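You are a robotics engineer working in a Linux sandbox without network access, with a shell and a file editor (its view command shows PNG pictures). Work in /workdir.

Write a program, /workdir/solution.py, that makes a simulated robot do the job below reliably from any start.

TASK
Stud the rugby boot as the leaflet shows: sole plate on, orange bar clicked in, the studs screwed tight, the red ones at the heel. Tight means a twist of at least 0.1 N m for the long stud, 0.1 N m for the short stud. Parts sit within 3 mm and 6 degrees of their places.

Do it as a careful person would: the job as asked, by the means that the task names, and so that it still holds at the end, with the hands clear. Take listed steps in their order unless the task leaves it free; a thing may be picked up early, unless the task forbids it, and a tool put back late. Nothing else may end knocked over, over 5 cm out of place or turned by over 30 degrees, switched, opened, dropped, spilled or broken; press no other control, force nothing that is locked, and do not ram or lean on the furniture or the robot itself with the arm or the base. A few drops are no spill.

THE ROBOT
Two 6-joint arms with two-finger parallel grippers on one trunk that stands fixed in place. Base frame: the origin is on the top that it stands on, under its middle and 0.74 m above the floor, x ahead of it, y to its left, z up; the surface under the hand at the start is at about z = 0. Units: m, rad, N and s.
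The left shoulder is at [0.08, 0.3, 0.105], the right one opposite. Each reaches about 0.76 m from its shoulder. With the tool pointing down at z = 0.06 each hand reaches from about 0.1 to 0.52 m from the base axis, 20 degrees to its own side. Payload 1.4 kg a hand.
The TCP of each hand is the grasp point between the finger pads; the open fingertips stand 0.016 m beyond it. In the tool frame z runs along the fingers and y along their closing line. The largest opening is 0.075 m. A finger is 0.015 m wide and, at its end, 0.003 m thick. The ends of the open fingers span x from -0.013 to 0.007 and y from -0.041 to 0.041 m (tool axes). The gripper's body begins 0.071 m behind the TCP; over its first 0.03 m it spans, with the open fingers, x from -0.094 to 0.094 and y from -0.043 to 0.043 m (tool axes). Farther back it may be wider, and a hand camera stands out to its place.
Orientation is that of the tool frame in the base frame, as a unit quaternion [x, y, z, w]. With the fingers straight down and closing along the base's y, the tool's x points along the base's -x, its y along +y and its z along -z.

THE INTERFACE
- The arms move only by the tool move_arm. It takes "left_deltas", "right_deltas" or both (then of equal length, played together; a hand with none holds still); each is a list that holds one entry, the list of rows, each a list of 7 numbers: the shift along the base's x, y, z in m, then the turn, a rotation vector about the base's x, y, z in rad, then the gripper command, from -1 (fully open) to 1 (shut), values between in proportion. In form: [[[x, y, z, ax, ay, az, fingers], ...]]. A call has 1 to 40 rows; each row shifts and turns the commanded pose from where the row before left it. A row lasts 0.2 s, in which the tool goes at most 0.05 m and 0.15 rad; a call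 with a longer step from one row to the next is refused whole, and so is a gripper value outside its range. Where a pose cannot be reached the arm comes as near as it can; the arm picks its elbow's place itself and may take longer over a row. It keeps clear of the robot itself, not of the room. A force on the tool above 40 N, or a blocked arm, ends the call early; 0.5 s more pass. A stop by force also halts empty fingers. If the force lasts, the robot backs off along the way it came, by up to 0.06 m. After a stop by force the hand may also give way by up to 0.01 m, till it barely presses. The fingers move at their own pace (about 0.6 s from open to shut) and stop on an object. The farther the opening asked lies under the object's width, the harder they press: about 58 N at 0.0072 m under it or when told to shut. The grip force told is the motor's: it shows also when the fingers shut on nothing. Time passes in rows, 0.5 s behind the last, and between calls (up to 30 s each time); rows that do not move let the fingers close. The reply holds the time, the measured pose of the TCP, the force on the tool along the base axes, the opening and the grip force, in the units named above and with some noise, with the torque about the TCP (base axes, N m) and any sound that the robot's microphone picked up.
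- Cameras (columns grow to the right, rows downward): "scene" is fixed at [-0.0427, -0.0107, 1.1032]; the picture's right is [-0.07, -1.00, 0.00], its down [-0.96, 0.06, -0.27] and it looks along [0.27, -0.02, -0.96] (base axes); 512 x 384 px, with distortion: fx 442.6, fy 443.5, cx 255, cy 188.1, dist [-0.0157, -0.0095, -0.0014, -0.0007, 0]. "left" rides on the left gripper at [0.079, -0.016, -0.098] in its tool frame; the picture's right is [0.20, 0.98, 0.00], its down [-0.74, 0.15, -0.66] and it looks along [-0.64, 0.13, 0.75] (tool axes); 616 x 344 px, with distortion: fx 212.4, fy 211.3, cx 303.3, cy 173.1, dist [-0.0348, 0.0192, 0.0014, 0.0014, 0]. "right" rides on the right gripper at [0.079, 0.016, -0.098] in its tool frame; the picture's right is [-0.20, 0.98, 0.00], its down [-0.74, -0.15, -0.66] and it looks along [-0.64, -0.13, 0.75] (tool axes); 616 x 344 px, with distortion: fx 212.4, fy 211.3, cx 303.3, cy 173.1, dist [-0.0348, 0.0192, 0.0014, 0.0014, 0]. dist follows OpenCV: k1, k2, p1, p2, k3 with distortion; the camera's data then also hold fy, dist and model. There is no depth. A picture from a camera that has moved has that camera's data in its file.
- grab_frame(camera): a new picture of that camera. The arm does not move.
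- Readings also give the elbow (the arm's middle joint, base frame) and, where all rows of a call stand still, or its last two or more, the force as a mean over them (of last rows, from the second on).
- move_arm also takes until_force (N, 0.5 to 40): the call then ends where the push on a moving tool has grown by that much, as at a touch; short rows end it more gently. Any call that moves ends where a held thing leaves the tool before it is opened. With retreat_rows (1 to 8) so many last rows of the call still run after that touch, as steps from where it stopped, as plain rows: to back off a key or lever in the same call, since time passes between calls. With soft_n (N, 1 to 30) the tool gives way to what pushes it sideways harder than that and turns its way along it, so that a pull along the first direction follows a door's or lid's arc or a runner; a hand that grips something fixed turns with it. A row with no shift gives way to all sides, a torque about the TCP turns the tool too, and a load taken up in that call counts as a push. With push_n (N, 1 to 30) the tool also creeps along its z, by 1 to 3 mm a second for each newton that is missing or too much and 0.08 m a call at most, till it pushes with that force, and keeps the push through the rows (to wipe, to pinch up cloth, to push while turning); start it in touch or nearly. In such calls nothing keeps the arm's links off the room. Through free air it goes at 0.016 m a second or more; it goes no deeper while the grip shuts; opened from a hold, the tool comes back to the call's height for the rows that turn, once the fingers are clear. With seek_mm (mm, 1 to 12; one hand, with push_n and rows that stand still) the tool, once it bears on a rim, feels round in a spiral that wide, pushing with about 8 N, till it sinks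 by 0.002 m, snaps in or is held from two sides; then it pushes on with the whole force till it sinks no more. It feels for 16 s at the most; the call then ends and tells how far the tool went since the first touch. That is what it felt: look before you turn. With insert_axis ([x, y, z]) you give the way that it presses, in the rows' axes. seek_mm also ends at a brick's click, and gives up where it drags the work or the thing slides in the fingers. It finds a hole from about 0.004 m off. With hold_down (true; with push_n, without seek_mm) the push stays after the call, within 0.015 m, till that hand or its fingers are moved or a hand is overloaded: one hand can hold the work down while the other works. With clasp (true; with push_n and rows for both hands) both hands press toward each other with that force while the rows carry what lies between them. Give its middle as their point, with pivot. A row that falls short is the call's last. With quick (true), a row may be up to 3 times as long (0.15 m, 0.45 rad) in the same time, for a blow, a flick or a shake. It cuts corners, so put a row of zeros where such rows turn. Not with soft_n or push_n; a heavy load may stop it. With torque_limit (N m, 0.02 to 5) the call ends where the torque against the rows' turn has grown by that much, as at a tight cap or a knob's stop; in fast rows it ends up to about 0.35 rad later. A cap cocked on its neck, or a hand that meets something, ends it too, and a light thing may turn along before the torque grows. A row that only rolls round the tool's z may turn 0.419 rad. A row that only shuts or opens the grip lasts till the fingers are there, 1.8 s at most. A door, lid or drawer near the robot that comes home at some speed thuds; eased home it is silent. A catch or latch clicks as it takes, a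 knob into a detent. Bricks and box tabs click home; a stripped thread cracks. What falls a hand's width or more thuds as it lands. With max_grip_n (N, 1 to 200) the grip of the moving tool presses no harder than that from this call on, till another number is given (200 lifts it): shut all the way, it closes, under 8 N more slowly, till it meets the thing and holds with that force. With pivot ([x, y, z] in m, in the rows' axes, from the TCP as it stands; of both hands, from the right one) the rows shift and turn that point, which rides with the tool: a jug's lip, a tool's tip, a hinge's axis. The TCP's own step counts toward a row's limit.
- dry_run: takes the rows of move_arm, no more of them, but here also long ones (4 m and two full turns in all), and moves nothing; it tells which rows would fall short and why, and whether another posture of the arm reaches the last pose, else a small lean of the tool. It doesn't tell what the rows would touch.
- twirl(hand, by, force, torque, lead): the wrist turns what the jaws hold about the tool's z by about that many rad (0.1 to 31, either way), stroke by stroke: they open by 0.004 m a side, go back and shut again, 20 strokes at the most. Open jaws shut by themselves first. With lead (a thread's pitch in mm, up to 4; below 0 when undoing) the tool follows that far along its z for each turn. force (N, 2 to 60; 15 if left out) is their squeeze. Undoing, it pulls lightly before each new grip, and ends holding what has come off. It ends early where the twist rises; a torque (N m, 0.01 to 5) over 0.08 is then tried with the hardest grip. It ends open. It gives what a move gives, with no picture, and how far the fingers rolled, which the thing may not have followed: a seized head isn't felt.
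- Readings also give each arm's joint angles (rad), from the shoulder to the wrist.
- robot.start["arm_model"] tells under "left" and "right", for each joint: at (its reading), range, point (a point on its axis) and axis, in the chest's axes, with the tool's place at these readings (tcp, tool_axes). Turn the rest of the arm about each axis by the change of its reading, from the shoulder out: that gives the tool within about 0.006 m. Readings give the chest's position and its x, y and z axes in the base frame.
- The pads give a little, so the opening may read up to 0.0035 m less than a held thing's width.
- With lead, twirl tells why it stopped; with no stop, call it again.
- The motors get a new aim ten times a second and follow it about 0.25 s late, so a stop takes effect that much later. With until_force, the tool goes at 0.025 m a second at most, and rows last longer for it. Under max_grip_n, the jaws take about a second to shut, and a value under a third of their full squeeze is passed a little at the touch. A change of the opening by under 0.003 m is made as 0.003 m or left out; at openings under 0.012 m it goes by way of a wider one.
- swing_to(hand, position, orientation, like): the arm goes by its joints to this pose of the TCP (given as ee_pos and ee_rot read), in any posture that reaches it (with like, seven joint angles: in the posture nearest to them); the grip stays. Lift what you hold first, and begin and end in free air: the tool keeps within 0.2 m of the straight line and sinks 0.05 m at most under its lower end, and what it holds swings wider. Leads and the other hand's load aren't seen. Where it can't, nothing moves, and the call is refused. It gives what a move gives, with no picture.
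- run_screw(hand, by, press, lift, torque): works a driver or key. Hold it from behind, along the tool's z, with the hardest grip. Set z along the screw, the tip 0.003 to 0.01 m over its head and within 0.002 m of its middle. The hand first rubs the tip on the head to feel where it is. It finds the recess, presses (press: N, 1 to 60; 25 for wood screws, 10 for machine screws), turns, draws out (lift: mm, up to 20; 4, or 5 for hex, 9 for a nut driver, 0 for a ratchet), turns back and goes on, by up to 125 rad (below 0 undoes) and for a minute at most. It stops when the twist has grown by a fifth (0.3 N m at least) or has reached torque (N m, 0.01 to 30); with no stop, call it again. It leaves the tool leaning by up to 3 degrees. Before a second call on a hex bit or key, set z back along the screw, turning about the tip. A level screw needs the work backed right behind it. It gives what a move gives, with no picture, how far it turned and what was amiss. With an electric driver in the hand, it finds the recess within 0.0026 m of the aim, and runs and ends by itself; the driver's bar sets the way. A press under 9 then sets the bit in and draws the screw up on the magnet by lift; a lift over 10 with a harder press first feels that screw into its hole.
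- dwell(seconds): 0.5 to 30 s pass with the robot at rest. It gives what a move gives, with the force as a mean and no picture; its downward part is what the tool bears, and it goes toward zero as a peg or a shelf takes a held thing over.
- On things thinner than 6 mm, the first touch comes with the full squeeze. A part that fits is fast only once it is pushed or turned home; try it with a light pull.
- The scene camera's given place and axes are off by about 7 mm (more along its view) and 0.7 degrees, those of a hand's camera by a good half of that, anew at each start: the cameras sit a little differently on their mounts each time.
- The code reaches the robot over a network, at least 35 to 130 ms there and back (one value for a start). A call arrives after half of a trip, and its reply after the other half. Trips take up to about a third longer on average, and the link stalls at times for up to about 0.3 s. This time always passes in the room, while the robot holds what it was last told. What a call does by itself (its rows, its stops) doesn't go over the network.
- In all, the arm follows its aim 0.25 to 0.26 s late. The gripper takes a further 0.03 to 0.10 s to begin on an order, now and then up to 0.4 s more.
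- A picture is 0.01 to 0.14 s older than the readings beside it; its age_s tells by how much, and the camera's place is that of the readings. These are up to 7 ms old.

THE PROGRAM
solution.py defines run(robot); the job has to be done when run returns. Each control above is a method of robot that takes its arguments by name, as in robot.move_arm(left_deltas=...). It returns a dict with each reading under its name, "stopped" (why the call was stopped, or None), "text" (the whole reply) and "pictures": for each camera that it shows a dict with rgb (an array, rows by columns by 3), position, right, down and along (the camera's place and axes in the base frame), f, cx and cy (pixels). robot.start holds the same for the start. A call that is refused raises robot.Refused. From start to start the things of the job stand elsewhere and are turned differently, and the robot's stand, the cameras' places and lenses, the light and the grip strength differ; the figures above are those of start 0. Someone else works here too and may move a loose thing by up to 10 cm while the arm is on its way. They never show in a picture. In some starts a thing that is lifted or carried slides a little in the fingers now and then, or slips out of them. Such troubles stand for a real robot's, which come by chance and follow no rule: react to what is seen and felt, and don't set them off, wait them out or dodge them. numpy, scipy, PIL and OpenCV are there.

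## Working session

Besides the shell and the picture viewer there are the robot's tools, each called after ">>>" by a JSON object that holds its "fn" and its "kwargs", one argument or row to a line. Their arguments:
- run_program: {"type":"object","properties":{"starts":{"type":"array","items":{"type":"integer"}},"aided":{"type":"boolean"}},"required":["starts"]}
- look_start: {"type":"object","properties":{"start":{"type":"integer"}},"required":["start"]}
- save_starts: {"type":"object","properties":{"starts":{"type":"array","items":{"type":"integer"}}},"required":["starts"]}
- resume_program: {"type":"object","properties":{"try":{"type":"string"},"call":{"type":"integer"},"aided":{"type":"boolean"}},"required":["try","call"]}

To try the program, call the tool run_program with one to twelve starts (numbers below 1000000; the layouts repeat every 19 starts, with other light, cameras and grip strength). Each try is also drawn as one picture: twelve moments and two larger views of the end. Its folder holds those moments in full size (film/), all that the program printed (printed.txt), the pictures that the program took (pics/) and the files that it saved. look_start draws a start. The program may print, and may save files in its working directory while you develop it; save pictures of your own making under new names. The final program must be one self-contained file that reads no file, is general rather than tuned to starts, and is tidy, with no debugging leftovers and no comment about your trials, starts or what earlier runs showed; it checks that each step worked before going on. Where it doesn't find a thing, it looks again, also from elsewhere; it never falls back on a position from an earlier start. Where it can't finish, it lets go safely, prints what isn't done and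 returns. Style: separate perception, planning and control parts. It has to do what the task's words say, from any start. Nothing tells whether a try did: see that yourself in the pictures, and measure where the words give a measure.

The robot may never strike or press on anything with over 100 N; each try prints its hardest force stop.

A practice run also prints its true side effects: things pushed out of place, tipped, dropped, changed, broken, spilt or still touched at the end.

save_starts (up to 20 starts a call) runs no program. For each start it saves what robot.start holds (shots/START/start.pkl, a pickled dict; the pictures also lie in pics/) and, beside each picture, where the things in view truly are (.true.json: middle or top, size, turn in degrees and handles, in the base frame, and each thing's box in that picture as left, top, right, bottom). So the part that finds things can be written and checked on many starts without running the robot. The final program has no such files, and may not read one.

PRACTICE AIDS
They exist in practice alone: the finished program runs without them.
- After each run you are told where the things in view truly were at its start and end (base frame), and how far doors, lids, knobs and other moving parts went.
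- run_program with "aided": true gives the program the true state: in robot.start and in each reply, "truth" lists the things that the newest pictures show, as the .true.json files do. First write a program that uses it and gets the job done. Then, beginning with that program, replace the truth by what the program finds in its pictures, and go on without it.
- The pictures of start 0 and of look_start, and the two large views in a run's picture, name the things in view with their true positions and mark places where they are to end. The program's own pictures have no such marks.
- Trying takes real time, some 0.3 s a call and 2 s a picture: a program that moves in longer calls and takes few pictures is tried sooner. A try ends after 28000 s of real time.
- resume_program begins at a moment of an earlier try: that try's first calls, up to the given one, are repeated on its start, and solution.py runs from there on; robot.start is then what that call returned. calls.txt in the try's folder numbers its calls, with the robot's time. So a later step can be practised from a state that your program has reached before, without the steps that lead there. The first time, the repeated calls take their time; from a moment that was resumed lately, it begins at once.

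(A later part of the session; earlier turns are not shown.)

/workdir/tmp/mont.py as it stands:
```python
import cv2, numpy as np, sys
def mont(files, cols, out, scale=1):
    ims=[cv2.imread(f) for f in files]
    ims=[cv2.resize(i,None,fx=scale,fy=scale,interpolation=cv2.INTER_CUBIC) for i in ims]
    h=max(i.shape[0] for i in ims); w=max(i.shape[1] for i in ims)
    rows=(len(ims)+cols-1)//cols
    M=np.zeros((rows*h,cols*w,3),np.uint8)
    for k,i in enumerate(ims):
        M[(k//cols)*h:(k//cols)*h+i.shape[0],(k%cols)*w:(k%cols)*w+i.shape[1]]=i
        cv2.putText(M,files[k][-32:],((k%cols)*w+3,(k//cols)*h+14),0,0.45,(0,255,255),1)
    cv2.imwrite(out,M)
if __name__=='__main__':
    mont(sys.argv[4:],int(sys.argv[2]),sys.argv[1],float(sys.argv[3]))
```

>>> {"fn": "look_start", "kwargs": {
  "start": 5
}}

```text
clock: 0.0
left_ee_pos: [0.3973, 0.2946, 0.1146]
left_ee_rot: [-0.002, 1.0, -0.006, -0.005]
left_wrist_force: [-0.2, 0.2, -0.1]
left_wrist_torque: [-0.04, -0.02, -0.07]
left_opening: 0.075
left_grasp_force: 0.1
left_joint angles: [0.009, 0.438, 0.0, 1.332, 1.382, 1.559, 0.01]
left_elbow: [0.192, 0.299, 0.344]
right_ee_pos: [0.3979, -0.2949, 0.122]
right_ee_rot: [0.002, 1.0, 0.005, -0.01]
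right_wrist_force: [-0.5, 0.0, 0.3]
right_wrist_torque: [0.0, -0.02, 0.0]
right_opening: 0.075
right_grasp_force: 0.0
right_joint angles: [0.009, 0.452, 0.0, 1.283, 1.426, 1.56, 0.01]
right_elbow: [0.1949, -0.2989, 0.342]
chest position: [0.0002, 0.0001, 0.1051]
chest axes: [[1.0, 0.0, 0.0], [0.0, 1.0, 0.0], [0.0, 0.0, 1.0]]
pictures: runs/002_start5/pics/000_scene.png, runs/002_start5/pics/000_right.png, runs/002_start5/pics/000_left.png
```

```bash
cd /workdir; cat > tmp/layouts.py <<'E'
import json,pickle,cv2,numpy as np
M=[]
for s in range(19):
    things=[]
    for c in ('scene','left','right'):
        t=json.load(open(f'shots/{s}/pics/000_{c}.true.json'))
        for x in t['things']:
            x.pop('box',None)
            if x not in things: things.append(x)
    d=pickle.load(open(f'shots/{s}/start.pkl','rb'))
    if s>=11:
        print('START',s,d['left_ee_pos'],d['right_ee_pos'])
        print('  ',[(x['name'][:7],x['centre'],x['yaw'],x['tilt']) for x in things])
    I=np.full((400,480,3),255,np.uint8)
    P=lambda p:(int(240-p[1]*380),int(380-p[0]*380))
    for sh in (0.3,-0.3):
        cv2.circle(I,P((0.06,sh)),8,(0,0,0),-1)
        for r in (0.3,0.5): cv2.circle(I,P((0.06,sh)),int(r*380),(220,220,220),1)
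    for x in things:
        c=np.array(x['centre'][:2]);a=np.radians(x['yaw']);u=np.array([np.cos(a),np.sin(a)]);v=np.array([-u[1],u[0]])
        pts=[P(c+i*u*x['size'][0]/2+j*v*x['size'][1]/2) for i,j in((1,1),(1,-1),(-1,-1),(-1,1))]
        col={'long stud':(0,0,255),'short stud':(120,120,120),'torsion bar':(0,140,255),'sole plate':(0,160,0)}.get(x['name'],(100,50,0))
        cv2.polylines(I,[np.array(pts)],True,col,2 if x['tilt']==0 and 'stud' in x['name'] and 'holder' not in x['name'] else 1)
        if x['name']=='sole plate': cv2.arrowedLine(I,P(c),P(c+u*0.1),col)
    cv2.putText(I,str(s),(5,20),0,0.7,(0,0,0),2); cv2.rectangle(I,(0,0),(479,399),(0,0,0))
    M.append(I)
M.append(M[0]*0)
cv2.imwrite('tmp/a.png',np.vstack([np.hstack(M[i*4:i*4+4]) for i in range(5)]))
E
python3 tmp/layouts.py
```

```text
START 11 [0.3974, 0.2954, 0.1131] [0.3976, -0.2954, 0.1221]
   [('sole pl', [0.256, 0.443, 0.015], -21.0, 0), ('torsion', [0.294, 0.235, 0.007], -121.0, 0), ('long st', [0.42, -0.092, 0.009], 114.0, 100), ('long st', [0.364, -0.164, 0.009], 84.0, 100), ('short s', [0.233, -0.088, 0.02], -124.0, 0), ('short s', [0.204, -0.131, 0.02], -124.0, 0), ('short s', [0.537, -0.064, 0.009], -59.0, 90), ('short s', [0.473, -0.236, 0.009], 115.0, 90), ('sole pl', [0.257, 0.446, 0.006], -21.0, 0), ('stud ho', [0.226, -0.146, 0.008], -124.0, 0), ('leaflet', [0.708, -0.008, 0.133], -82.0, 0)]
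START 12 [0.3982, 0.2949, 0.1138] [0.3977, -0.2947, 0.1216]
   [('sole pl', [0.278, 0.281, 0.015], -20.0, 0), ('torsion', [0.291, 0.002, 0.007], 143.0, 0), ('long st', [0.467, -0.267, 0.009], -88.0, 100), ('long st', [0.306, -0.369, 0.009], 95.0, 100), ('short s', [0.215, -0.154, 0.02], -73.0, 0), ('short s', [0.363, -0.25, 0.009], 166.0, 90), ('short s', [0.41, -0.28, 0.009], 134.0, 90), ('short s', [0.465, -0.311, 0.009], 135.0, 90), ('sole pl', [0.279, 0.284, 0.006], -20.0, 0), ('stud ho', [0.256, -0.196, 0.008], -73.0, 0), ('leaflet', [0.656, -0.077, 0.133], -98.0, 0)]
START 13 [0.3973, 0.295, 0.1146] [0.3985, -0.2943, 0.1219]
   [('sole pl', [0.471, 0.344, 0.015], 13.0, 0), ('torsion', [0.429, 0.222, 0.007], 162.0, 0), ('long st', [0.421, -0.171, 0.009], 179.0, 100), ('long st', [0.21, -0.265, 0.009], 72.0, 100), ('short s', [0.248, -0.104, 0.009], -170.0, 90), ('short s', [0.409, -0.274, 0.009], 143.0, 90), ('short s', [0.413, -0.381, 0.009], -174.0, 90), ('stud ho', [0.32, -0.28, 0.008], -90.0, 0), ('sole pl', [0.471, 0.347, 0.006], 13.0, 0), ('leaflet', [0.602, -0.118, 0.133], -77.0, 0)]
START 14 [0.3974, 0.2941, 0.1219] [0.3989, -0.2942, 0.1232]
   [('sole pl', [0.408, 0.268, 0.015], 23.0, 0), ('torsion', [0.15, 0.08, 0.007], -60.0, 0), ('long st', [0.463, -0.284, 0.009], -174.0, 100), ('long st', [0.289, -0.428, 0.022], -81.0, 0), ('short s', [0.238, -0.238, 0.009], -180.0, 90), ('short s', [0.281, -0.376, 0.02], -81.0, 0), ('short s', [0.399, -0.355, 0.009], 7.0, 90), ('short s', [0.506, -0.363, 0.009], -31.0, 90), ('sole pl', [0.407, 0.271, 0.006], 23.0, 0), ('stud ho', [0.307, -0.373, 0.008], -81.0, 0), ('leaflet', [0.666, -0.163, 0.133], -88.0, 0)]
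START 15 [0.397, 0.294, 0.1145] [0.3981, -0.2948, 0.1221]
   [('sole pl', [0.464, 0.459, 0.015], -4.0, 0), ('torsion', [0.221, 0.155, 0.007], 23.0, 0), ('long st', [0.438, -0.046, 0.009], -55.0, 100), ('long st', [0.186, -0.234, 0.009], -147.0, 100), ('short s', [0.352, -0.077, 0.009], 123.0, 90), ('short s', [0.3, -0.104, 0.009], 105.0, 90), ('short s', [0.327, -0.212, 0.02], -74.0, 0), ('short s', [0.341, -0.262, 0.02], -74.0, 0), ('stud ho', [0.301, -0.22, 0.008], -74.0, 0), ('sole pl', [0.464, 0.463, 0.006], -4.0, 0), ('leaflet', [0.718, 0.034, 0.133], -86.0, 0)]
START 16 [0.3983, 0.2942, 0.1128] [0.2219, -0.5072, 0.1225]
   [('sole pl', [0.389, 0.276, 0.015], -19.0, 0), ('torsion', [0.192, -0.034, 0.007], -91.0, 0), ('long st', [0.461, -0.176, 0.009], 25.0, 100), ('long st', [0.155, -0.373, 0.009], -63.0, 100), ('short s', [0.191, -0.146, 0.009], 12.0, 90), ('short s', [0.256, -0.294, 0.01], 124.0, 112), ('short s', [0.524, -0.318, 0.009], -65.0, 90), ('short s', [0.343, -0.457, 0.009], 55.0, 90), ('sole pl', [0.39, 0.279, 0.006], -19.0, 0), ('stud ho', [0.32, -0.33, 0.008], -90.0, 0), ('leaflet', [0.649, -0.064, 0.133], -97.0, 0)]
START 17 [0.3974, 0.2943, 0.1143] [0.3971, -0.2951, 0.1223]
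   [('sole pl', [0.264, 0.414, 0.015], 14.0, 0), ('torsion', [0.076, 0.125, 0.007], -89.0, 0), ('long st', [0.405, -0.099, 0.009], 89.0, 100), ('long st', [0.13, -0.255, 0.009], -43.0, 100), ('short s', [0.209, -0.097, 0.009], 50.0, 90), ('short s', [0.309, -0.136, 0.009], -7.0, 90), ('short s', [0.303, -0.272, 0.02], -90.0, 0), ('short s', [0.303, -0.324, 0.02], -90.0, 0), ('stud ho', [0.275, -0.272, 0.008], -90.0, 0), ('sole pl', [0.263, 0.417, 0.006], 14.0, 0), ('leaflet', [0.604, 0.053, 0.133], -83.0, 0)]
START 18 [0.3953, 0.2942, 0.1182] [0.3981, -0.2956, 0.1216]
   [('sole pl', [0.409, 0.369, 0.015], 5.0, 0), ('torsion', [0.33, 0.194, 0.007], -168.0, 0), ('long st', [0.473, -0.185, 0.009], 47.0, 100), ('long st', [0.339, -0.424, 0.009], 53.0, 100), ('short s', [0.293, -0.228, 0.02], -90.0, 0), ('short s', [0.089, -0.13, 0.009], -49.0, 90), ('short s', [0.448, -0.316, 0.009], 58.0, 90), ('short s', [0.44, -0.256, 0.009], -156.0, 90), ('sole pl', [0.409, 0.372, 0.006], 5.0, 0), ('stud ho', [0.32, -0.28, 0.008], -90.0, 0), ('leaflet', [0.644, -0.059, 0.133], -101.0, 0)]
```

View /workdir/tmp/a.png

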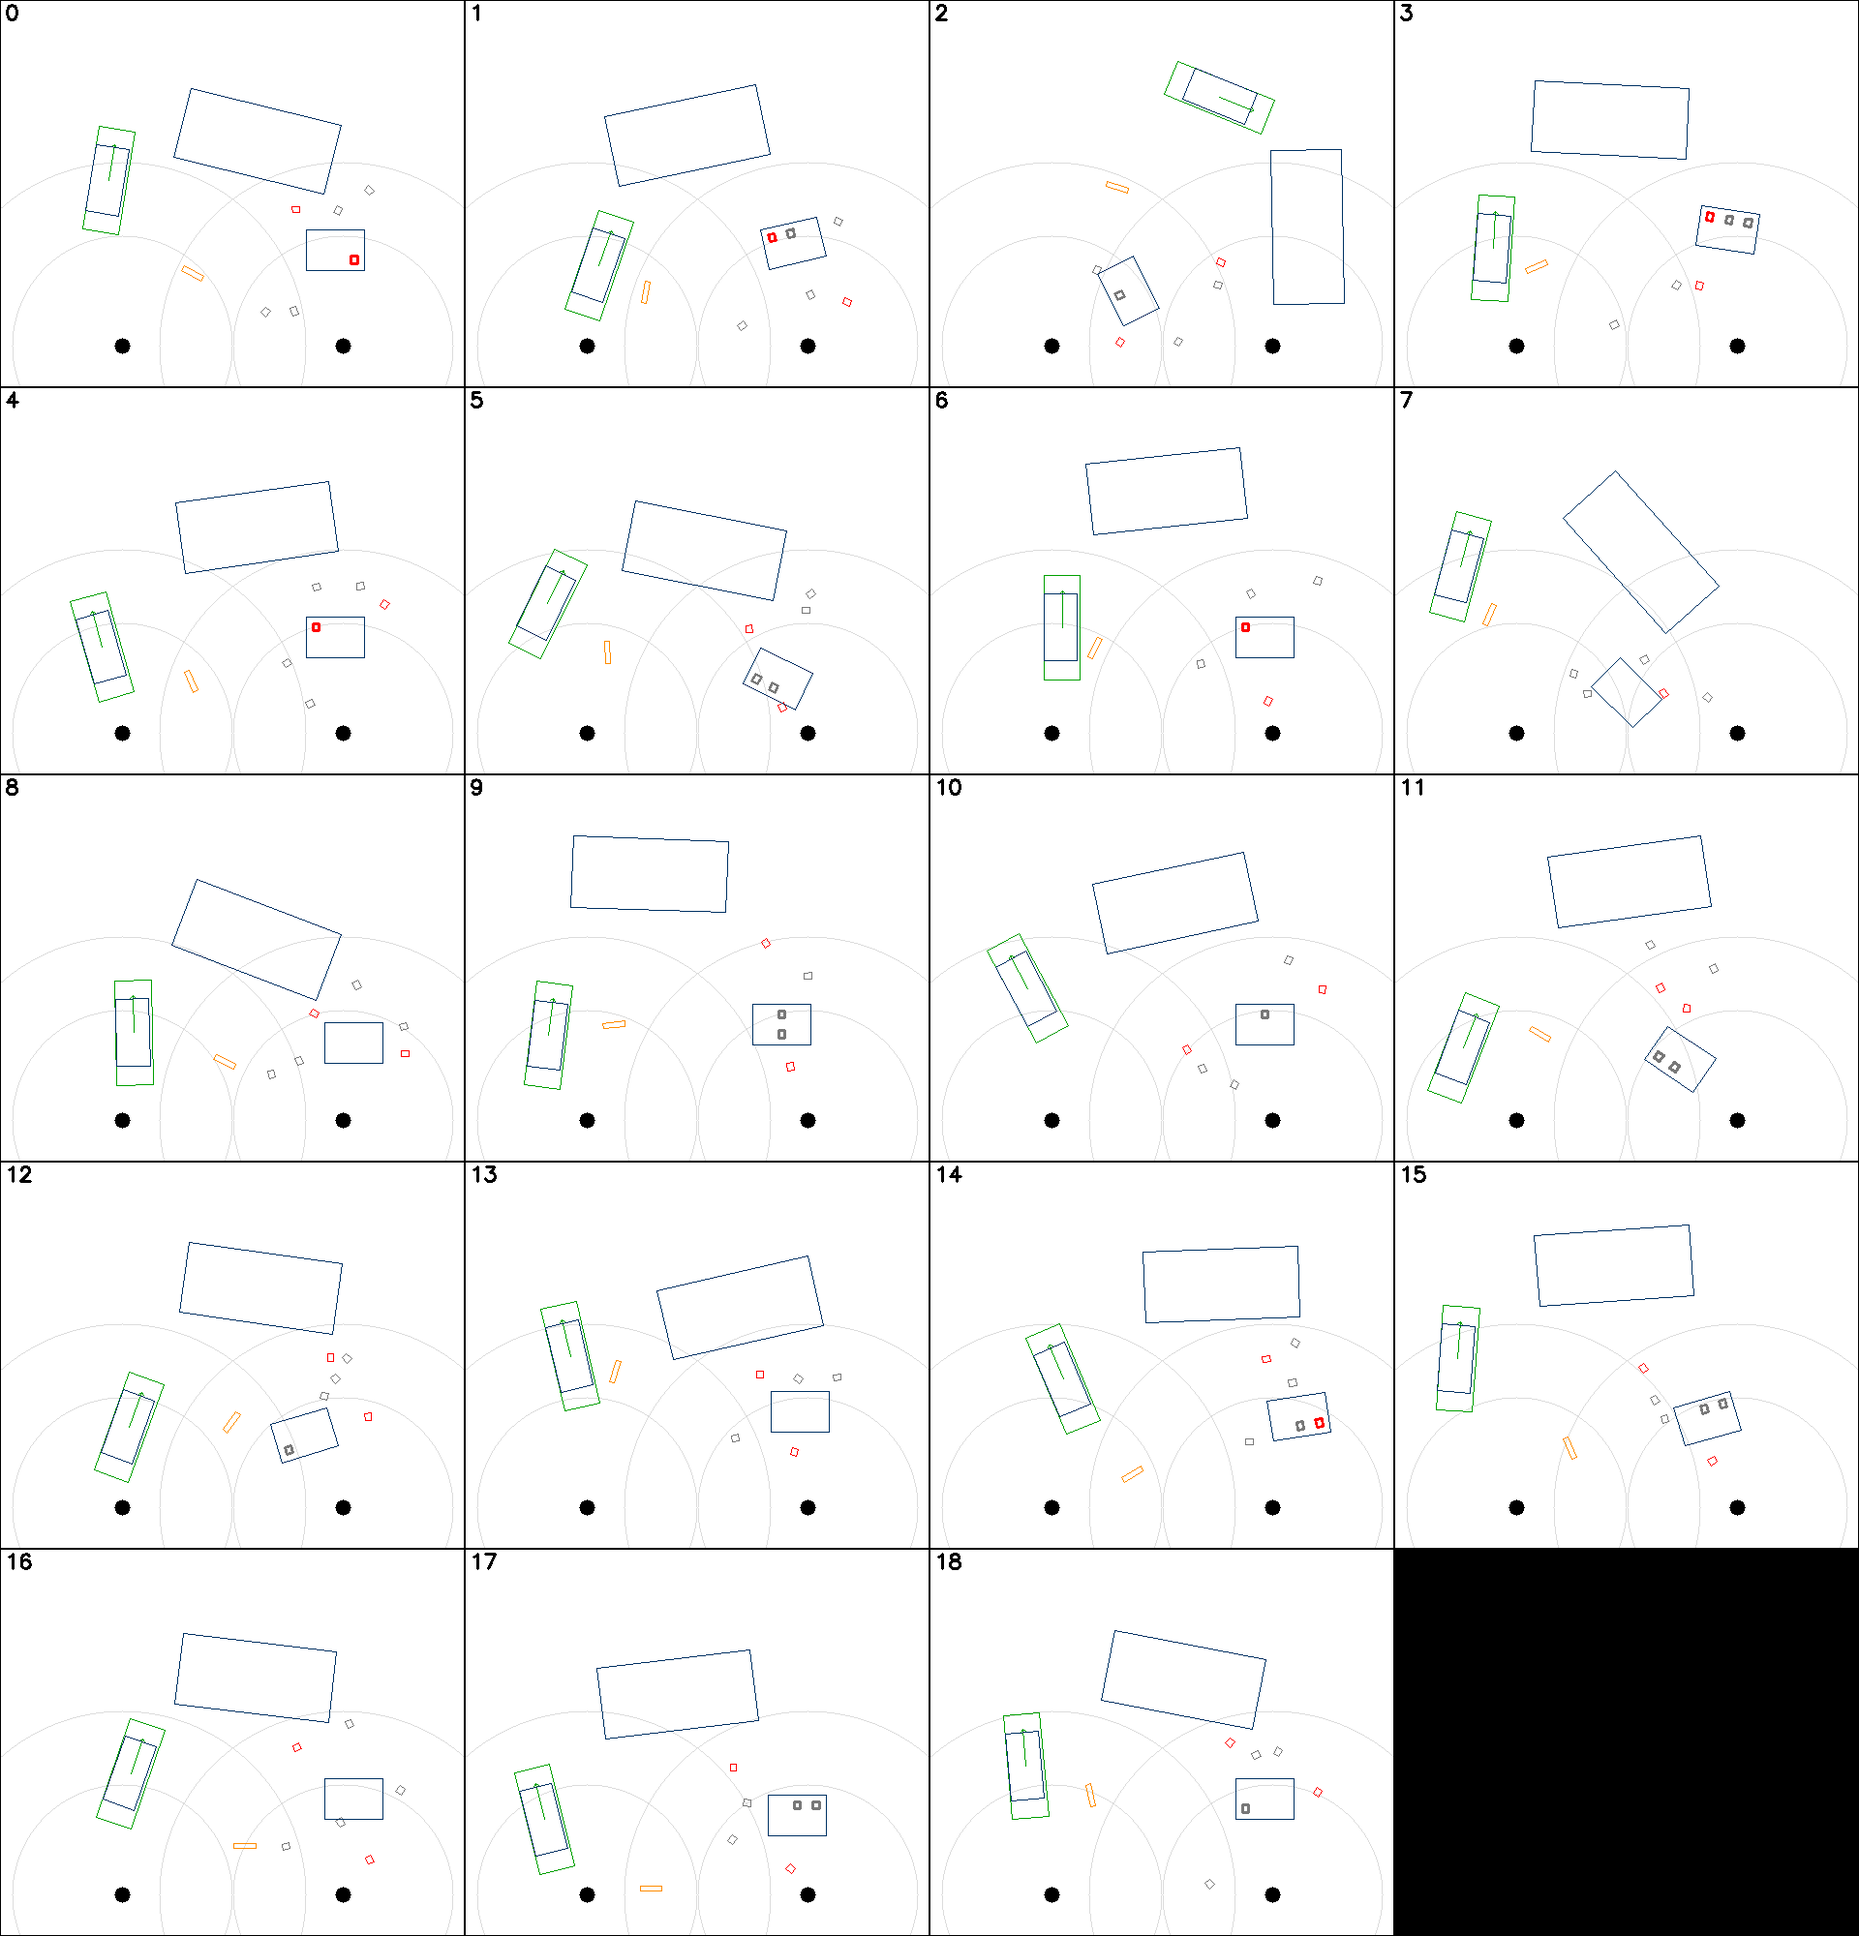

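```bash
cd /workdir; python3 tmp/mont.py tmp/a.png 2 1.6 runs/002_start5/pics/000_scene.png runs/002_start5/pics/000_right.png runs/002_start5/pics/000_left.png shots/2/pics/000_scene.png; ls -R runs
```

```text
runs:
002_start5

runs/002_start5:
pics

runs/002_start5/pics:
000_left.json
000_left.png
000_right.json
000_right.png
000_scene.json
000_scene.png
```

View /workdir/tmp/a.png

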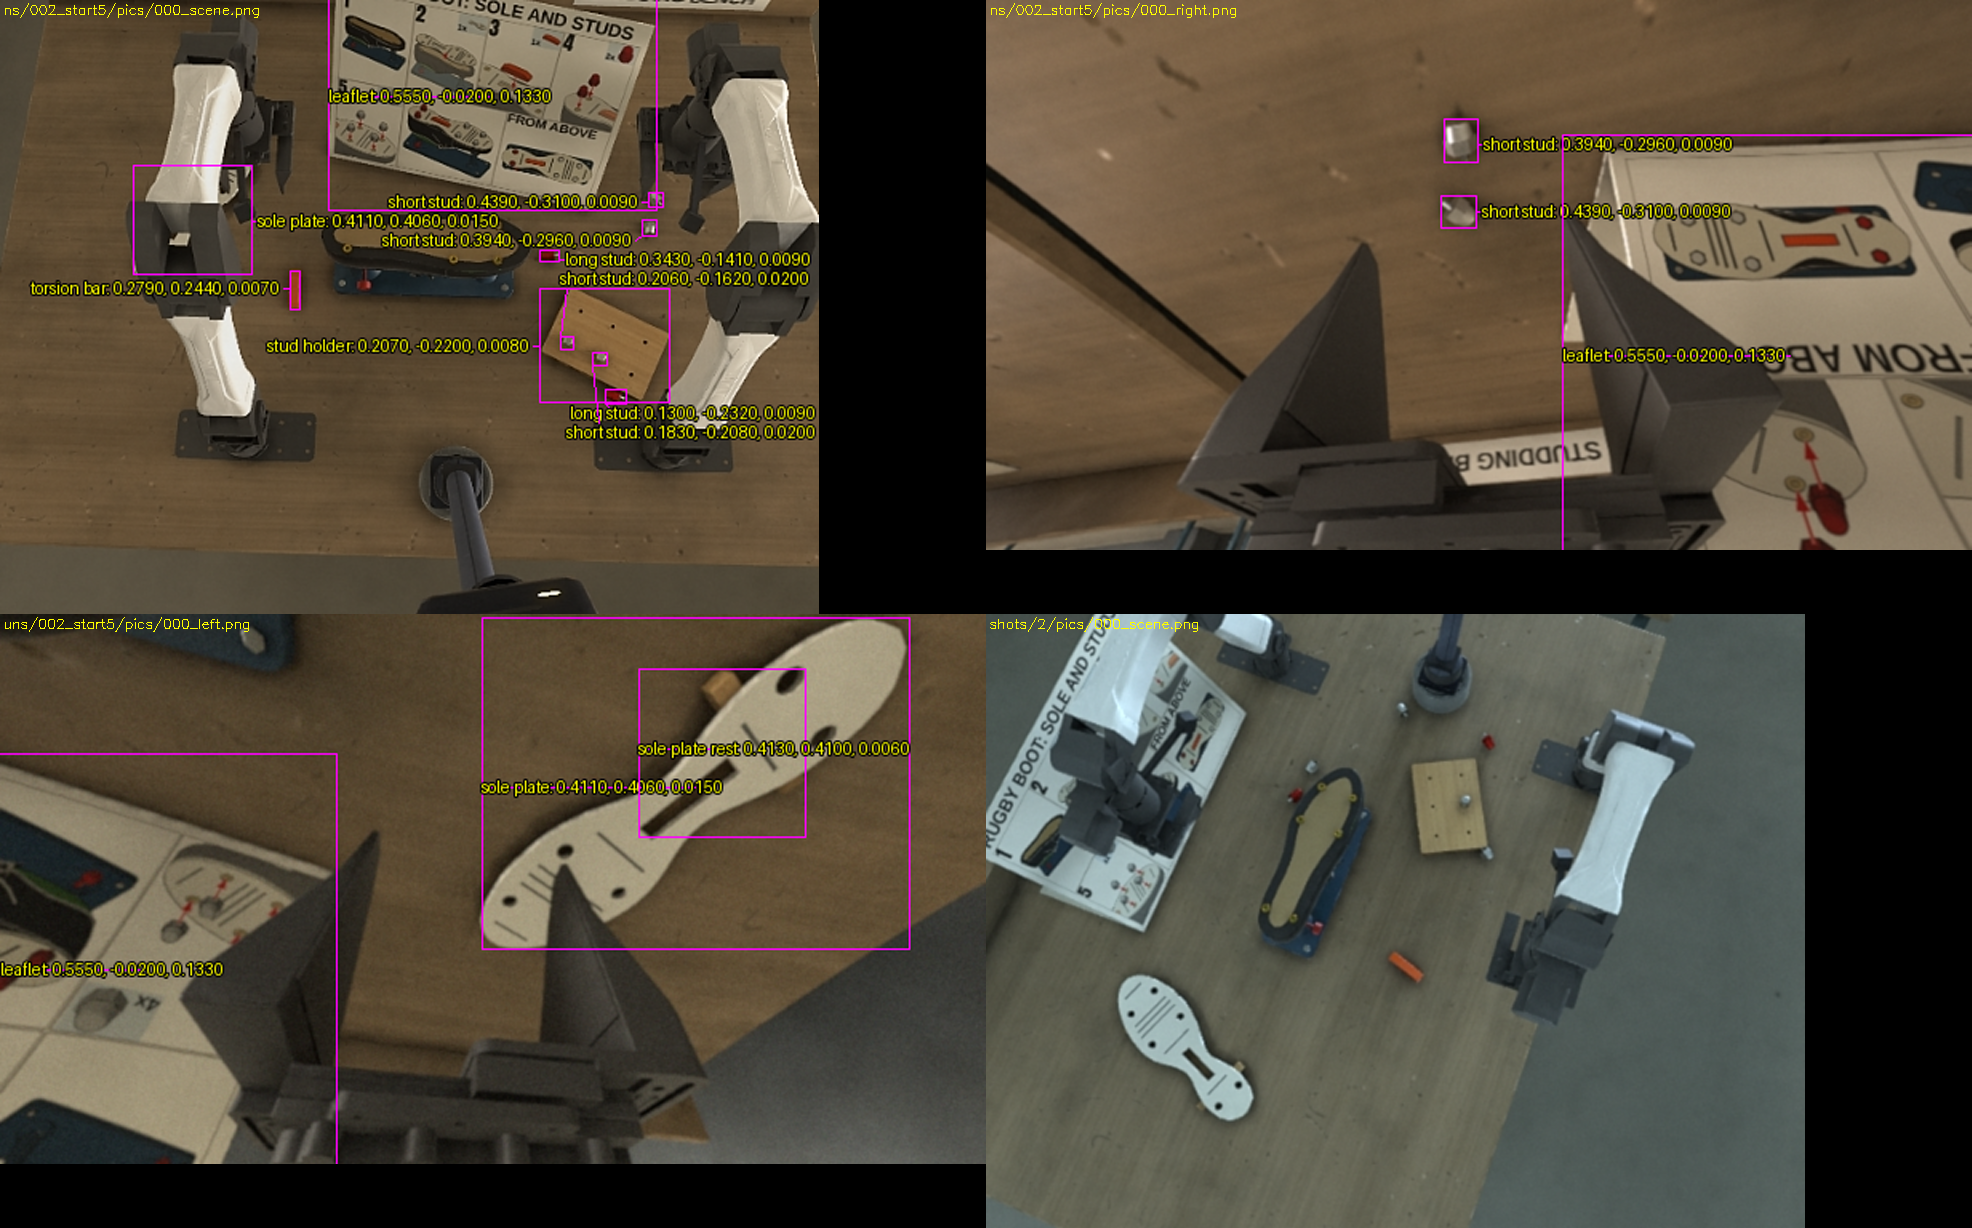

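```bash
cd /workdir; cat > tmp/kin.py <<'E'
import numpy as np, pickle
from scipy.spatial.transform import Rotation as Rot
class Chain:
    def __init__(s, m, chest):
        idx=[0,1,3,4,5,6]
        s.at=np.array(m['at'])[idx]; s.rng=np.array(m['range'])[idx]
        s.pt=np.array(m['point'])[idx]+chest; s.ax=np.array(m['axis'])[idx]
        s.ax/=np.linalg.norm(s.ax,axis=1)[:,None]
        s.T0=np.eye(4); s.T0[:3,3]=np.array(m['tcp'])+chest
        s.T0[:3,:3]=Rot.from_matrix(np.array(m['tool_axes']).T).as_matrix()
    def fk(s,q,full=False):
        T=np.eye(4); pts=[];axs=[]
        for i in range(6):
            pts.append(T[:3,:3]@s.pt[i]+T[:3,3]); axs.append(T[:3,:3]@s.ax[i])
            R=Rot.from_rotvec(s.ax[i]*(q[i]-s.at[i])).as_matrix()
            A=np.eye(4);A[:3,:3]=R;A[:3,3]=s.pt[i]-R@s.pt[i]
            T=T@A
        T=T@s.T0
        return (T,np.array(pts),np.array(axs)) if full else T
    def ik(s,T,q0=None,limit=True):
        q=np.array(s.at if q0 is None else q0,float)
        for it in range(60):
            F,p,a=s.fk(q,True)
            e=np.r_[T[:3,3]-F[:3,3],0.2*Rot.from_matrix(T[:3,:3]@F[:3,:3].T).as_rotvec()]
            if np.linalg.norm(e)<1e-5: break
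            J=np.vstack([np.cross(a,F[:3,3]-p).T,0.2*a.T])
            dq=J.T@np.linalg.solve(J@J.T+1e-5*np.eye(6),e)
            q=q+dq*min(1,0.4/abs(dq).max())
            if limit: q=np.clip(q,s.rng[:,0],s.rng[:,1])
        return q,np.linalg.norm(e)
if __name__=='__main__':
    d=pickle.load(open('shots/0/start.pkl','rb'))
    C=Chain(d['arm_model']['right'],np.array(d['chest position']))
    print(C.fk(C.at), Rot.from_quat(d['right_ee_rot']).as_matrix())
    D=np.diag([-1.,1,-1])
    for yaw in (0,-1,-1.57,2):
      print('yaw',yaw)
      for z in (0.01,0.06,0.09,0.1,0.11,0.12,0.13,0.15,0.18):
        row=[]
        for r in np.arange(0.1,0.62,0.05):
            T=np.eye(4);T[:3,:3]=Rot.from_rotvec([0,0,yaw]).as_matrix()@D;T[:3,3]=[0.06+r,-0.3,z]
            q,e=C.ik(T,limit=False)
            row.append('%5.2f'%q[3] if e<1e-4 else '  -  ')
        print(z,' '.join(row))
E
python3 tmp/kin.py
python3 - <<'E'
import pickle,numpy as np,cv2
d=pickle.load(open('/workdir/shots/0/start.pkl','rb'))
p=d['pictures']['scene']
def ray(u,v):
    K=np.array([[p['f'],0,p['cx']],[0,p['fy'],p['cy']],[0,0,1]])
    x,y=cv2.undistortPoints(np.array([[[u,v]]],float),K,p['dist'])[0,0]
    return p['along']+x*p['right']+y*p['down']
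for z in (0.08,0.1,0.12):
  print(z)
  for u,v in [(567,366),(568,417),(747,348),(752,420),(824,354),(829,414),(520,395),(884,385)]:
    r=ray((u-1)/3,(v-1)/3); print((p['position']+r*(z-p['position'][2])/r[2]).round(3))
E
```

```text
[[-0.99977501  0.00453245 -0.02072152  0.3978    ]
 [ 0.00426785  0.99990903  0.01279545 -0.2945    ]
 [ 0.02077763  0.01270413 -0.9997034   0.122     ]
 [ 0.          0.          0.          1.        ]] [[-0.99979203  0.00411942 -0.0199732 ]
 [ 0.00387946  0.99992001  0.01203831]
 [ 0.0200212   0.01195833 -0.99972804]]
yaw 0
0.01  0.95  0.86  0.84  0.86  0.92  1.00  1.13  1.34   -     -     -  
0.06  1.18  1.10  1.06  1.06  1.10  1.18  1.31  1.60   -     -     -  
0.09  1.31  1.22  1.18  1.18  1.22  1.30  1.43   -     -     -     -  
0.1  1.35  1.26  1.22  1.22  1.26  1.34  1.48   -     -     -     -  
0.11  1.39  1.30  1.26  1.26  1.30  1.38  1.53   -     -     -     -  
0.12  1.43  1.34  1.30  1.30  1.34  1.42  1.58   -     -     -     -  
0.13  1.46  1.38  1.34  1.34  1.38  1.46  1.63   -     -     -     -  
0.15  1.54  1.46  1.42  1.42  1.46  1.55  1.78   -     -     -     -  
0.18  1.65  1.58  1.54  1.54  1.59  1.70   -     -     -     -     -  
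yaw -1
0.01  0.99  0.88  0.84  0.85  0.89  0.97  1.08  1.24   -     -     -  
0.06  1.22  1.12  1.07  1.06  1.08  1.15  1.25  1.44   -     -     -  
0.09  1.34  1.25  1.19  1.18  1.20  1.26  1.37  1.61   -     -     -  
0.1  1.38  1.29  1.23  1.22  1.24  1.30  1.41  1.68   -     -     -  
0.11  1.42  1.33  1.27  1.26  1.28  1.34  1.46   -     -     -     -  
0.12  1.46  1.37  1.31  1.30  1.32  1.38  1.50   -     -     -     -  
0.13  1.50  1.40  1.35  1.34  1.36  1.42  1.55   -     -     -     -  
0.15  1.57  1.48  1.43  1.42  1.44  1.51  1.65   -     -     -     -  
0.18  1.67  1.59  1.55  1.54  1.56  1.65  1.89   -     -     -     -  
yaw -1.57
0.01  1.05  0.92  0.85  0.84  0.87  0.93  1.02  1.15  1.39   -     -  
0.06  1.28  1.16  1.08  1.06  1.07  1.11  1.20  1.34   -     -     -  
0.09  1.40  1.28  1.21  1.18  1.19  1.23  1.31  1.47   -     -     -  
0.1  1.44  1.32  1.25  1.22  1.23  1.27  1.35  1.51   -     -     -  
0.11  1.47  1.36  1.29  1.26  1.26  1.31  1.39  1.57   -     -     -  
0.12  1.51  1.40  1.33  1.30  1.30  1.35  1.44  1.62   -     -     -  
0.13  1.54  1.44  1.37  1.34  1.34  1.39  1.48  1.69   -     -     -  
0.15  1.61  1.51  1.45  1.42  1.42  1.47  1.57   -     -     -     -  
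0.18  1.71  1.63  1.56  1.54  1.55  1.60  1.73   -     -     -     -  
yaw 2
0.01  1.13  0.96  0.87  0.84  0.86  0.90  0.98  1.10  1.28   -     -  
0.06  1.34  1.20  1.11  1.06  1.06  1.09  1.16  1.28  1.50   -     -  
0.09  1.46  1.32  1.23  1.19  1.18  1.21  1.28  1.40  1.72   -     -  
0.1  1.49  1.36  1.27  1.23  1.22  1.25  1.32  1.44   -     -     -  
0.11  1.53  1.40  1.31  1.27  1.26  1.29  1.36  1.48   -     -     -  
0.12  1.56  1.44  1.35  1.31  1.30  1.33  1.40  1.53   -     -     -  
0.13  1.59  1.48  1.39  1.35  1.34  1.37  1.44  1.58   -     -     -  
0.15  1.66  1.55  1.47  1.43  1.42  1.45  1.52  1.70   -     -     -  
0.18  1.76  1.66  1.58  1.54  1.54  1.57  1.67   -     -     -     -  
0.08
[0.427 0.125 0.08 ]
[0.381 0.125 0.08 ]
[ 0.433 -0.026  0.08 ]
[ 0.368 -0.026  0.08 ]
[ 0.423 -0.09   0.08 ]
[ 0.369 -0.09   0.08 ]
[0.403 0.164 0.08 ]
[ 0.392 -0.138  0.08 ]
0.1
[0.417 0.122 0.1  ]
[0.373 0.123 0.1  ]
[ 0.424 -0.026  0.1  ]
[ 0.36  -0.026  0.1  ]
[ 0.414 -0.089  0.1  ]
[ 0.361 -0.089  0.1  ]
[0.394 0.161 0.1  ]
[ 0.384 -0.135  0.1  ]
0.12
[0.408 0.12  0.12 ]
[0.364 0.12  0.12 ]
[ 0.414 -0.026  0.12 ]
[ 0.352 -0.026  0.12 ]
[ 0.405 -0.087  0.12 ]
[ 0.353 -0.087  0.12 ]
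[0.386 0.158 0.12 ]
[ 0.375 -0.133  0.12 ]
```

```bash
cd /workdir; mkdir -p dev; cat > dev/lib0.py <<'E'
import numpy as np, pickle, cv2, time
from scipy.spatial.transform import Rotation as Rot
np.set_printoptions(precision=4, suppress=True, linewidth=160)
DOWN=np.diag([-1.,1,-1])
def rv(v): return Rot.from_rotvec(v).as_matrix()
def pose(p,R):
    T=np.eye(4);T[:3,:3]=R;T[:3,3]=p;return T
def ori(yaw=0,pitch=0,az=None):
    """tool down, turned by yaw, then fingers leaned by pitch toward azimuth az"""
    az=yaw if az is None else az
    return rv(np.array([np.sin(az),-np.cos(az),0])*pitch)@rv([0,0,yaw])@DOWN
LOG=[]
class Bot:
    def __init__(s,robot):
        s.r=robot; s.last=robot.start; s.g={'left':-1,'right':-1}
        s.cmd={h:s.T(h) for h in s.g}
    def T(s,h): return pose(s.last[h+'_ee_pos'],Rot.from_quat(s.last[h+'_ee_rot']).as_matrix())
    def call(s,name,tag='',**k):
        r=getattr(s.r,name)(**k)
        if 'left_ee_pos' in r: s.last=r
        LOG.append((name,tag,k,r)); return r
    def rows(s,h,T,g=None,step=0.03,rot=0.12,hold=0):
        A=s.cmd[h]; d=T[:3,3]-A[:3,3]; w=Rot.from_matrix(T[:3,:3]@A[:3,:3].T).as_rotvec()
        n=int(max(1,np.ceil(np.linalg.norm(d)/step),np.ceil(np.linalg.norm(w)/rot)))
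        if g is not None: s.g[h]=g
        s.cmd[h]=T.copy()
        return [list(map(float,np.r_[d/n,w/n,s.g[h]]))]*n+[[0.]*6+[float(s.g[h])]]*hold
    def go(s,h,T,g=None,step=0.03,rot=0.12,hold=0,tag='',**k):
        r=s.call('move_arm',tag,**{h+'_deltas':[s.rows(h,T,g,step,rot,hold)]},**k)
        M=s.T(h)
        print(tag,h,'t',r['clock'],'cmd',T[:3,3],'err mm',((M[:3,3]-T[:3,3])*1000).round(1),'deg',np.degrees(Rot.from_matrix(M[:3,:3]@T[:3,:3].T).as_rotvec()).round(1),'F',r[h+'_wrist_force'],'open',r[h+'_opening'],r['stopped'],list(r.get('pictures',{})))
        return r
    def shot(s,c,tag=''):
        return s.call('grab_frame',tag,camera=c)
    def save(s):
        pickle.dump(LOG,open('log.pkl','wb'))
E
cat > dev/e1.py <<'E'
def run(robot):
    b=Bot(robot); LOG.append(('start','',{},robot.start))
    print([a for a in dir(robot) if not a.startswith('_')])
    try:
        r=b.go('right',pose([0.36,-0.3,0.17],ori(0,0.2)),tag='up')
        print(r['text']); print(r.keys())
        r=b.shot('right'); print(r['text']); print(r.keys())
        r=b.call('dry_run',right_deltas=[[[0.3,0,0,0,0,0,-1]]]); print(r)
        b.go('left',pose([0.36,0.3,0.17],ori(0,0.2)),tag='up')
        b.go('right',pose([0.36,-0.18,0.2],ori(0.6,0.3)),tag='a'); b.shot('right')
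        b.go('right',pose([0.38,-0.08,0.18],ori(0.7,0.4)),tag='b'); b.shot('right')
        b.go('right',pose([0.40,-0.0,0.18],ori(0.8,0.5)),tag='c'); b.shot('right')
        b.go('right',pose([0.40,-0.1,0.22],ori(0.0,0.7)),tag='d'); b.shot('right')
        b.go('right',pose([0.42,-0.08,0.25],ori(0.0,0.7)),tag='leaf',g=1); b.shot('right')
        b.go('right',pose([0.3,-0.25,0.17],ori(0.0,0.0)),tag='back'); b.shot('right')
        b.go('right',pose([0.32,-0.28,0.07],ori(0.0,0.0)),tag='holder',g=-1); b.shot('right')
        b.go('right',pose([0.42,-0.28,0.045],ori(0.0,0.0)),tag='stud',g=-1); b.shot('right')
        b.go('right',pose([0.41,-0.2,0.045],ori(0.0,0.0)),tag='stud',g=-1); b.shot('right')
        b.go('right',pose([0.3,-0.3,0.17],ori(0.0,0.0)),tag='back')
        b.go('left',pose([0.38,0.18,0.2],ori(-0.6,0.3)),tag='a'); b.shot('left')
        b.go('left',pose([0.39,0.1,0.17],ori(-0.7,0.35)),tag='b'); b.shot('left')
        b.go('left',pose([0.39,0.02,0.17],ori(-0.8,0.45)),tag='c'); b.shot('left')
        b.go('left',pose([0.25,0.15,0.17],ori(-0.5,0.1)),tag='bar'); b.shot('left')
        b.go('left',pose([0.25,0.12,0.05],ori(-0.5,0.0)),tag='bar'); b.shot('left')
        b.go('left',pose([0.25,0.2,0.15],ori(-0.5,0.0)),tag='bar')
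        b.go('left',pose([0.45,0.34,0.08],ori(0,0.0)),tag='plate'); b.shot('left')
        b.go('left',pose([0.52,0.34,0.08],ori(0,0.2)),tag='plate'); b.shot('left')
    finally: b.save()
E
cat dev/lib0.py dev/e1.py > solution.py
```

```text
(no output)
```

>>> {"fn": "run_program", "kwargs": {
  "starts": [0],
  "aided": true
}}

```text
start 0: the program ran to its end; ended at 32 s after 38 calls; force stops 0; side effects: none; picture: runs/003_start0/film.png
truly, at the start (base frame, m): sole plate middle [0.509, 0.336, 0.015], turned -9.0 degrees; torsion bar middle [0.256, 0.108, 0.007], turned 61.0 degrees; long stud middle [0.43, -0.173, 0.009], turned 2.0 degrees; long stud middle [0.293, -0.332, 0.022], turned -90.0 degrees; short stud middle [0.152, -0.091, 0.009], turned -133.0 degrees; short stud middle [0.154, -0.168, 0.009], turned -71.0 degrees; short stud middle [0.428, -0.287, 0.009], turned 61.0 degrees; short stud middle [0.482, -0.372, 0.009], turned -43.0 degrees; stud holder middle [0.32, -0.28, 0.008], turned -90.0 degrees; sole plate rest middle [0.51, 0.34, 0.006], turned -9.0 degrees; leaflet middle [0.616, -0.069, 0.133], turned -104.0 degrees
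truly, at the end (base frame, m): sole plate middle [0.509, 0.336, 0.015], turned -9.0 degrees; torsion bar middle [0.256, 0.108, 0.007], turned 61.0 degrees; long stud middle [0.43, -0.173, 0.009], turned 2.0 degrees; long stud middle [0.293, -0.332, 0.022], turned -90.0 degrees; short stud middle [0.152, -0.091, 0.009], turned -133.0 degrees; short stud middle [0.154, -0.168, 0.009], turned -71.0 degrees; short stud middle [0.428, -0.287, 0.009], turned 61.0 degrees; short stud middle [0.482, -0.372, 0.009], turned -43.0 degrees; sole plate rest middle [0.51, 0.34, 0.006], turned -9.0 degrees; stud holder middle [0.32, -0.28, 0.008], turned -90.0 degrees; leaflet middle [0.616, -0.069, 0.133], turned -104.0 degrees
top_z': [0.0, 0.015]}, {'name': 'leaflet', 'centre': [0.616, -0.069, 0.133], 'size': [0.42, 0.193, 0.265], 'yaw': -104.0, 'tilt': 0, 'foot_top_z': [0.0, 0.265]}], 'pictures': {}}
up left t 2.4 cmd [0.36 0.3  0.17] err mm [-0.8 -2.8  1.7] deg [-0.6  0.9  0.1] F [4.6, -2.0, 3.4] open 0.075 None []
a right t 4.2 cmd [ 0.36 -0.18  0.2 ] err mm [-0.4 -2.2 -0.2] deg [-0.3 -0.5 -1.4] F [-5.1, -2.2, -4.2] open 0.075 None []
b right t 5.7 cmd [ 0.38 -0.08  0.18] err mm [-5.4 -2.6 -0.9] deg [-0.3  1.2  0.5] F [-3.6, -3.5, -3.5] open 0.075 None []
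c right t 7.0 cmd [ 0.4  -0.    0.18] err mm [-4.7 -3.9  0. ] deg [-0.3  0.6  0.3] F [-5.4, -5.2, -4.2] open 0.075 None []
d right t 9.0 cmd [ 0.4  -0.1   0.22] err mm [ 0.8  6.6 -3. ] deg [-0.1  1.   2.3] F [4.2, 3.8, 3.5] open 0.075 None []
leaf right t 10.6 cmd [ 0.42 -0.08  0.25] err mm [-0.6 -0.2  2.5] deg [ 0.6 -0.2  0.6] F [-5.3, -6.3, -6.3] open 0.0 None []
back right t 12.8 cmd [ 0.3  -0.25  0.17] err mm [ 6.6  0.4 -3.5] deg [-1.3 -0.2 -1.3] F [6.2, 1.2, 2.8] open 0.0 None []
holder right t 14.4 cmd [ 0.32 -0.28  0.07] err mm [0.  0.1 4.2] deg [-0.3 -0.5 -0.5] F [-0.2, 0.3, 3.1] open 0.075 None []
stud right t 15.8 cmd [ 0.42  -0.28   0.045] err mm [1.3 1.1 1.1] deg [-0.5 -1.3 -0.3] F [-7.5, 1.5, -1.2] open 0.075 None []
stud right t 17.1 cmd [ 0.41  -0.2    0.045] err mm [-0.6 -2.   3.6] deg [-0.2 -0.9  1. ] F [-8.5, -2.2, -0.9] open 0.075 None []
back right t 19.1 cmd [ 0.3  -0.3   0.17] err mm [ 4.9  0.6 -4. ] deg [-0.5 -0.1 -0.9] F [2.2, 0.9, 0.5] open 0.075 None []
a left t 20.8 cmd [0.38 0.18 0.2 ] err mm [-1.1  2.9  0.8] deg [ 0.2 -0.8  1.4] F [-4.8, 2.3, -4.6] open 0.075 None []
b left t 22.1 cmd [0.39 0.1  0.17] err mm [-6.7  4.7  0.4] deg [ 0.7  0.9 -1. ] F [-5.0, 3.7, -4.4] open 0.075 None []
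c left t 23.3 cmd [0.39 0.02 0.17] err mm [-6.6  4.3  1.7] deg [ 0.4  0.7 -0.9] F [-5.7, 5.9, -5.7] open 0.075 None []
bar left t 25.3 cmd [0.25 0.15 0.17] err mm [ 2.5 -5.9  0.8] deg [-0.8 -0.4 -1.5] F [2.2, -3.5, 2.9] open 0.075 None []
bar left t 26.9 cmd [0.25 0.12 0.05] err mm [-4.6  9.6 17.9] deg [1.1 0.3 0. ] F [-1.8, 1.4, 12.4] open 0.075 None []
bar left t 28.6 cmd [0.25 0.2  0.15] err mm [ 2.5 -1.4 -6.5] deg [ 0.6 -0.   0.7] F [-0.1, 0.0, -2.4] open 0.075 None []
plate left t 30.9 cmd [0.45 0.34 0.08] err mm [0.1 2.2 2.8] deg [ 0.7 -1.3 -1. ] F [-10.2, -1.4, -4.1] open 0.075 None []
plate left t 32.1 cmd [0.52 0.34 0.08] err mm [-7.1  3.3  6.5] deg [ 0.6  0.4 -0.6] F [-12.2, -1.2, -4.4] open 0.075 None []
```

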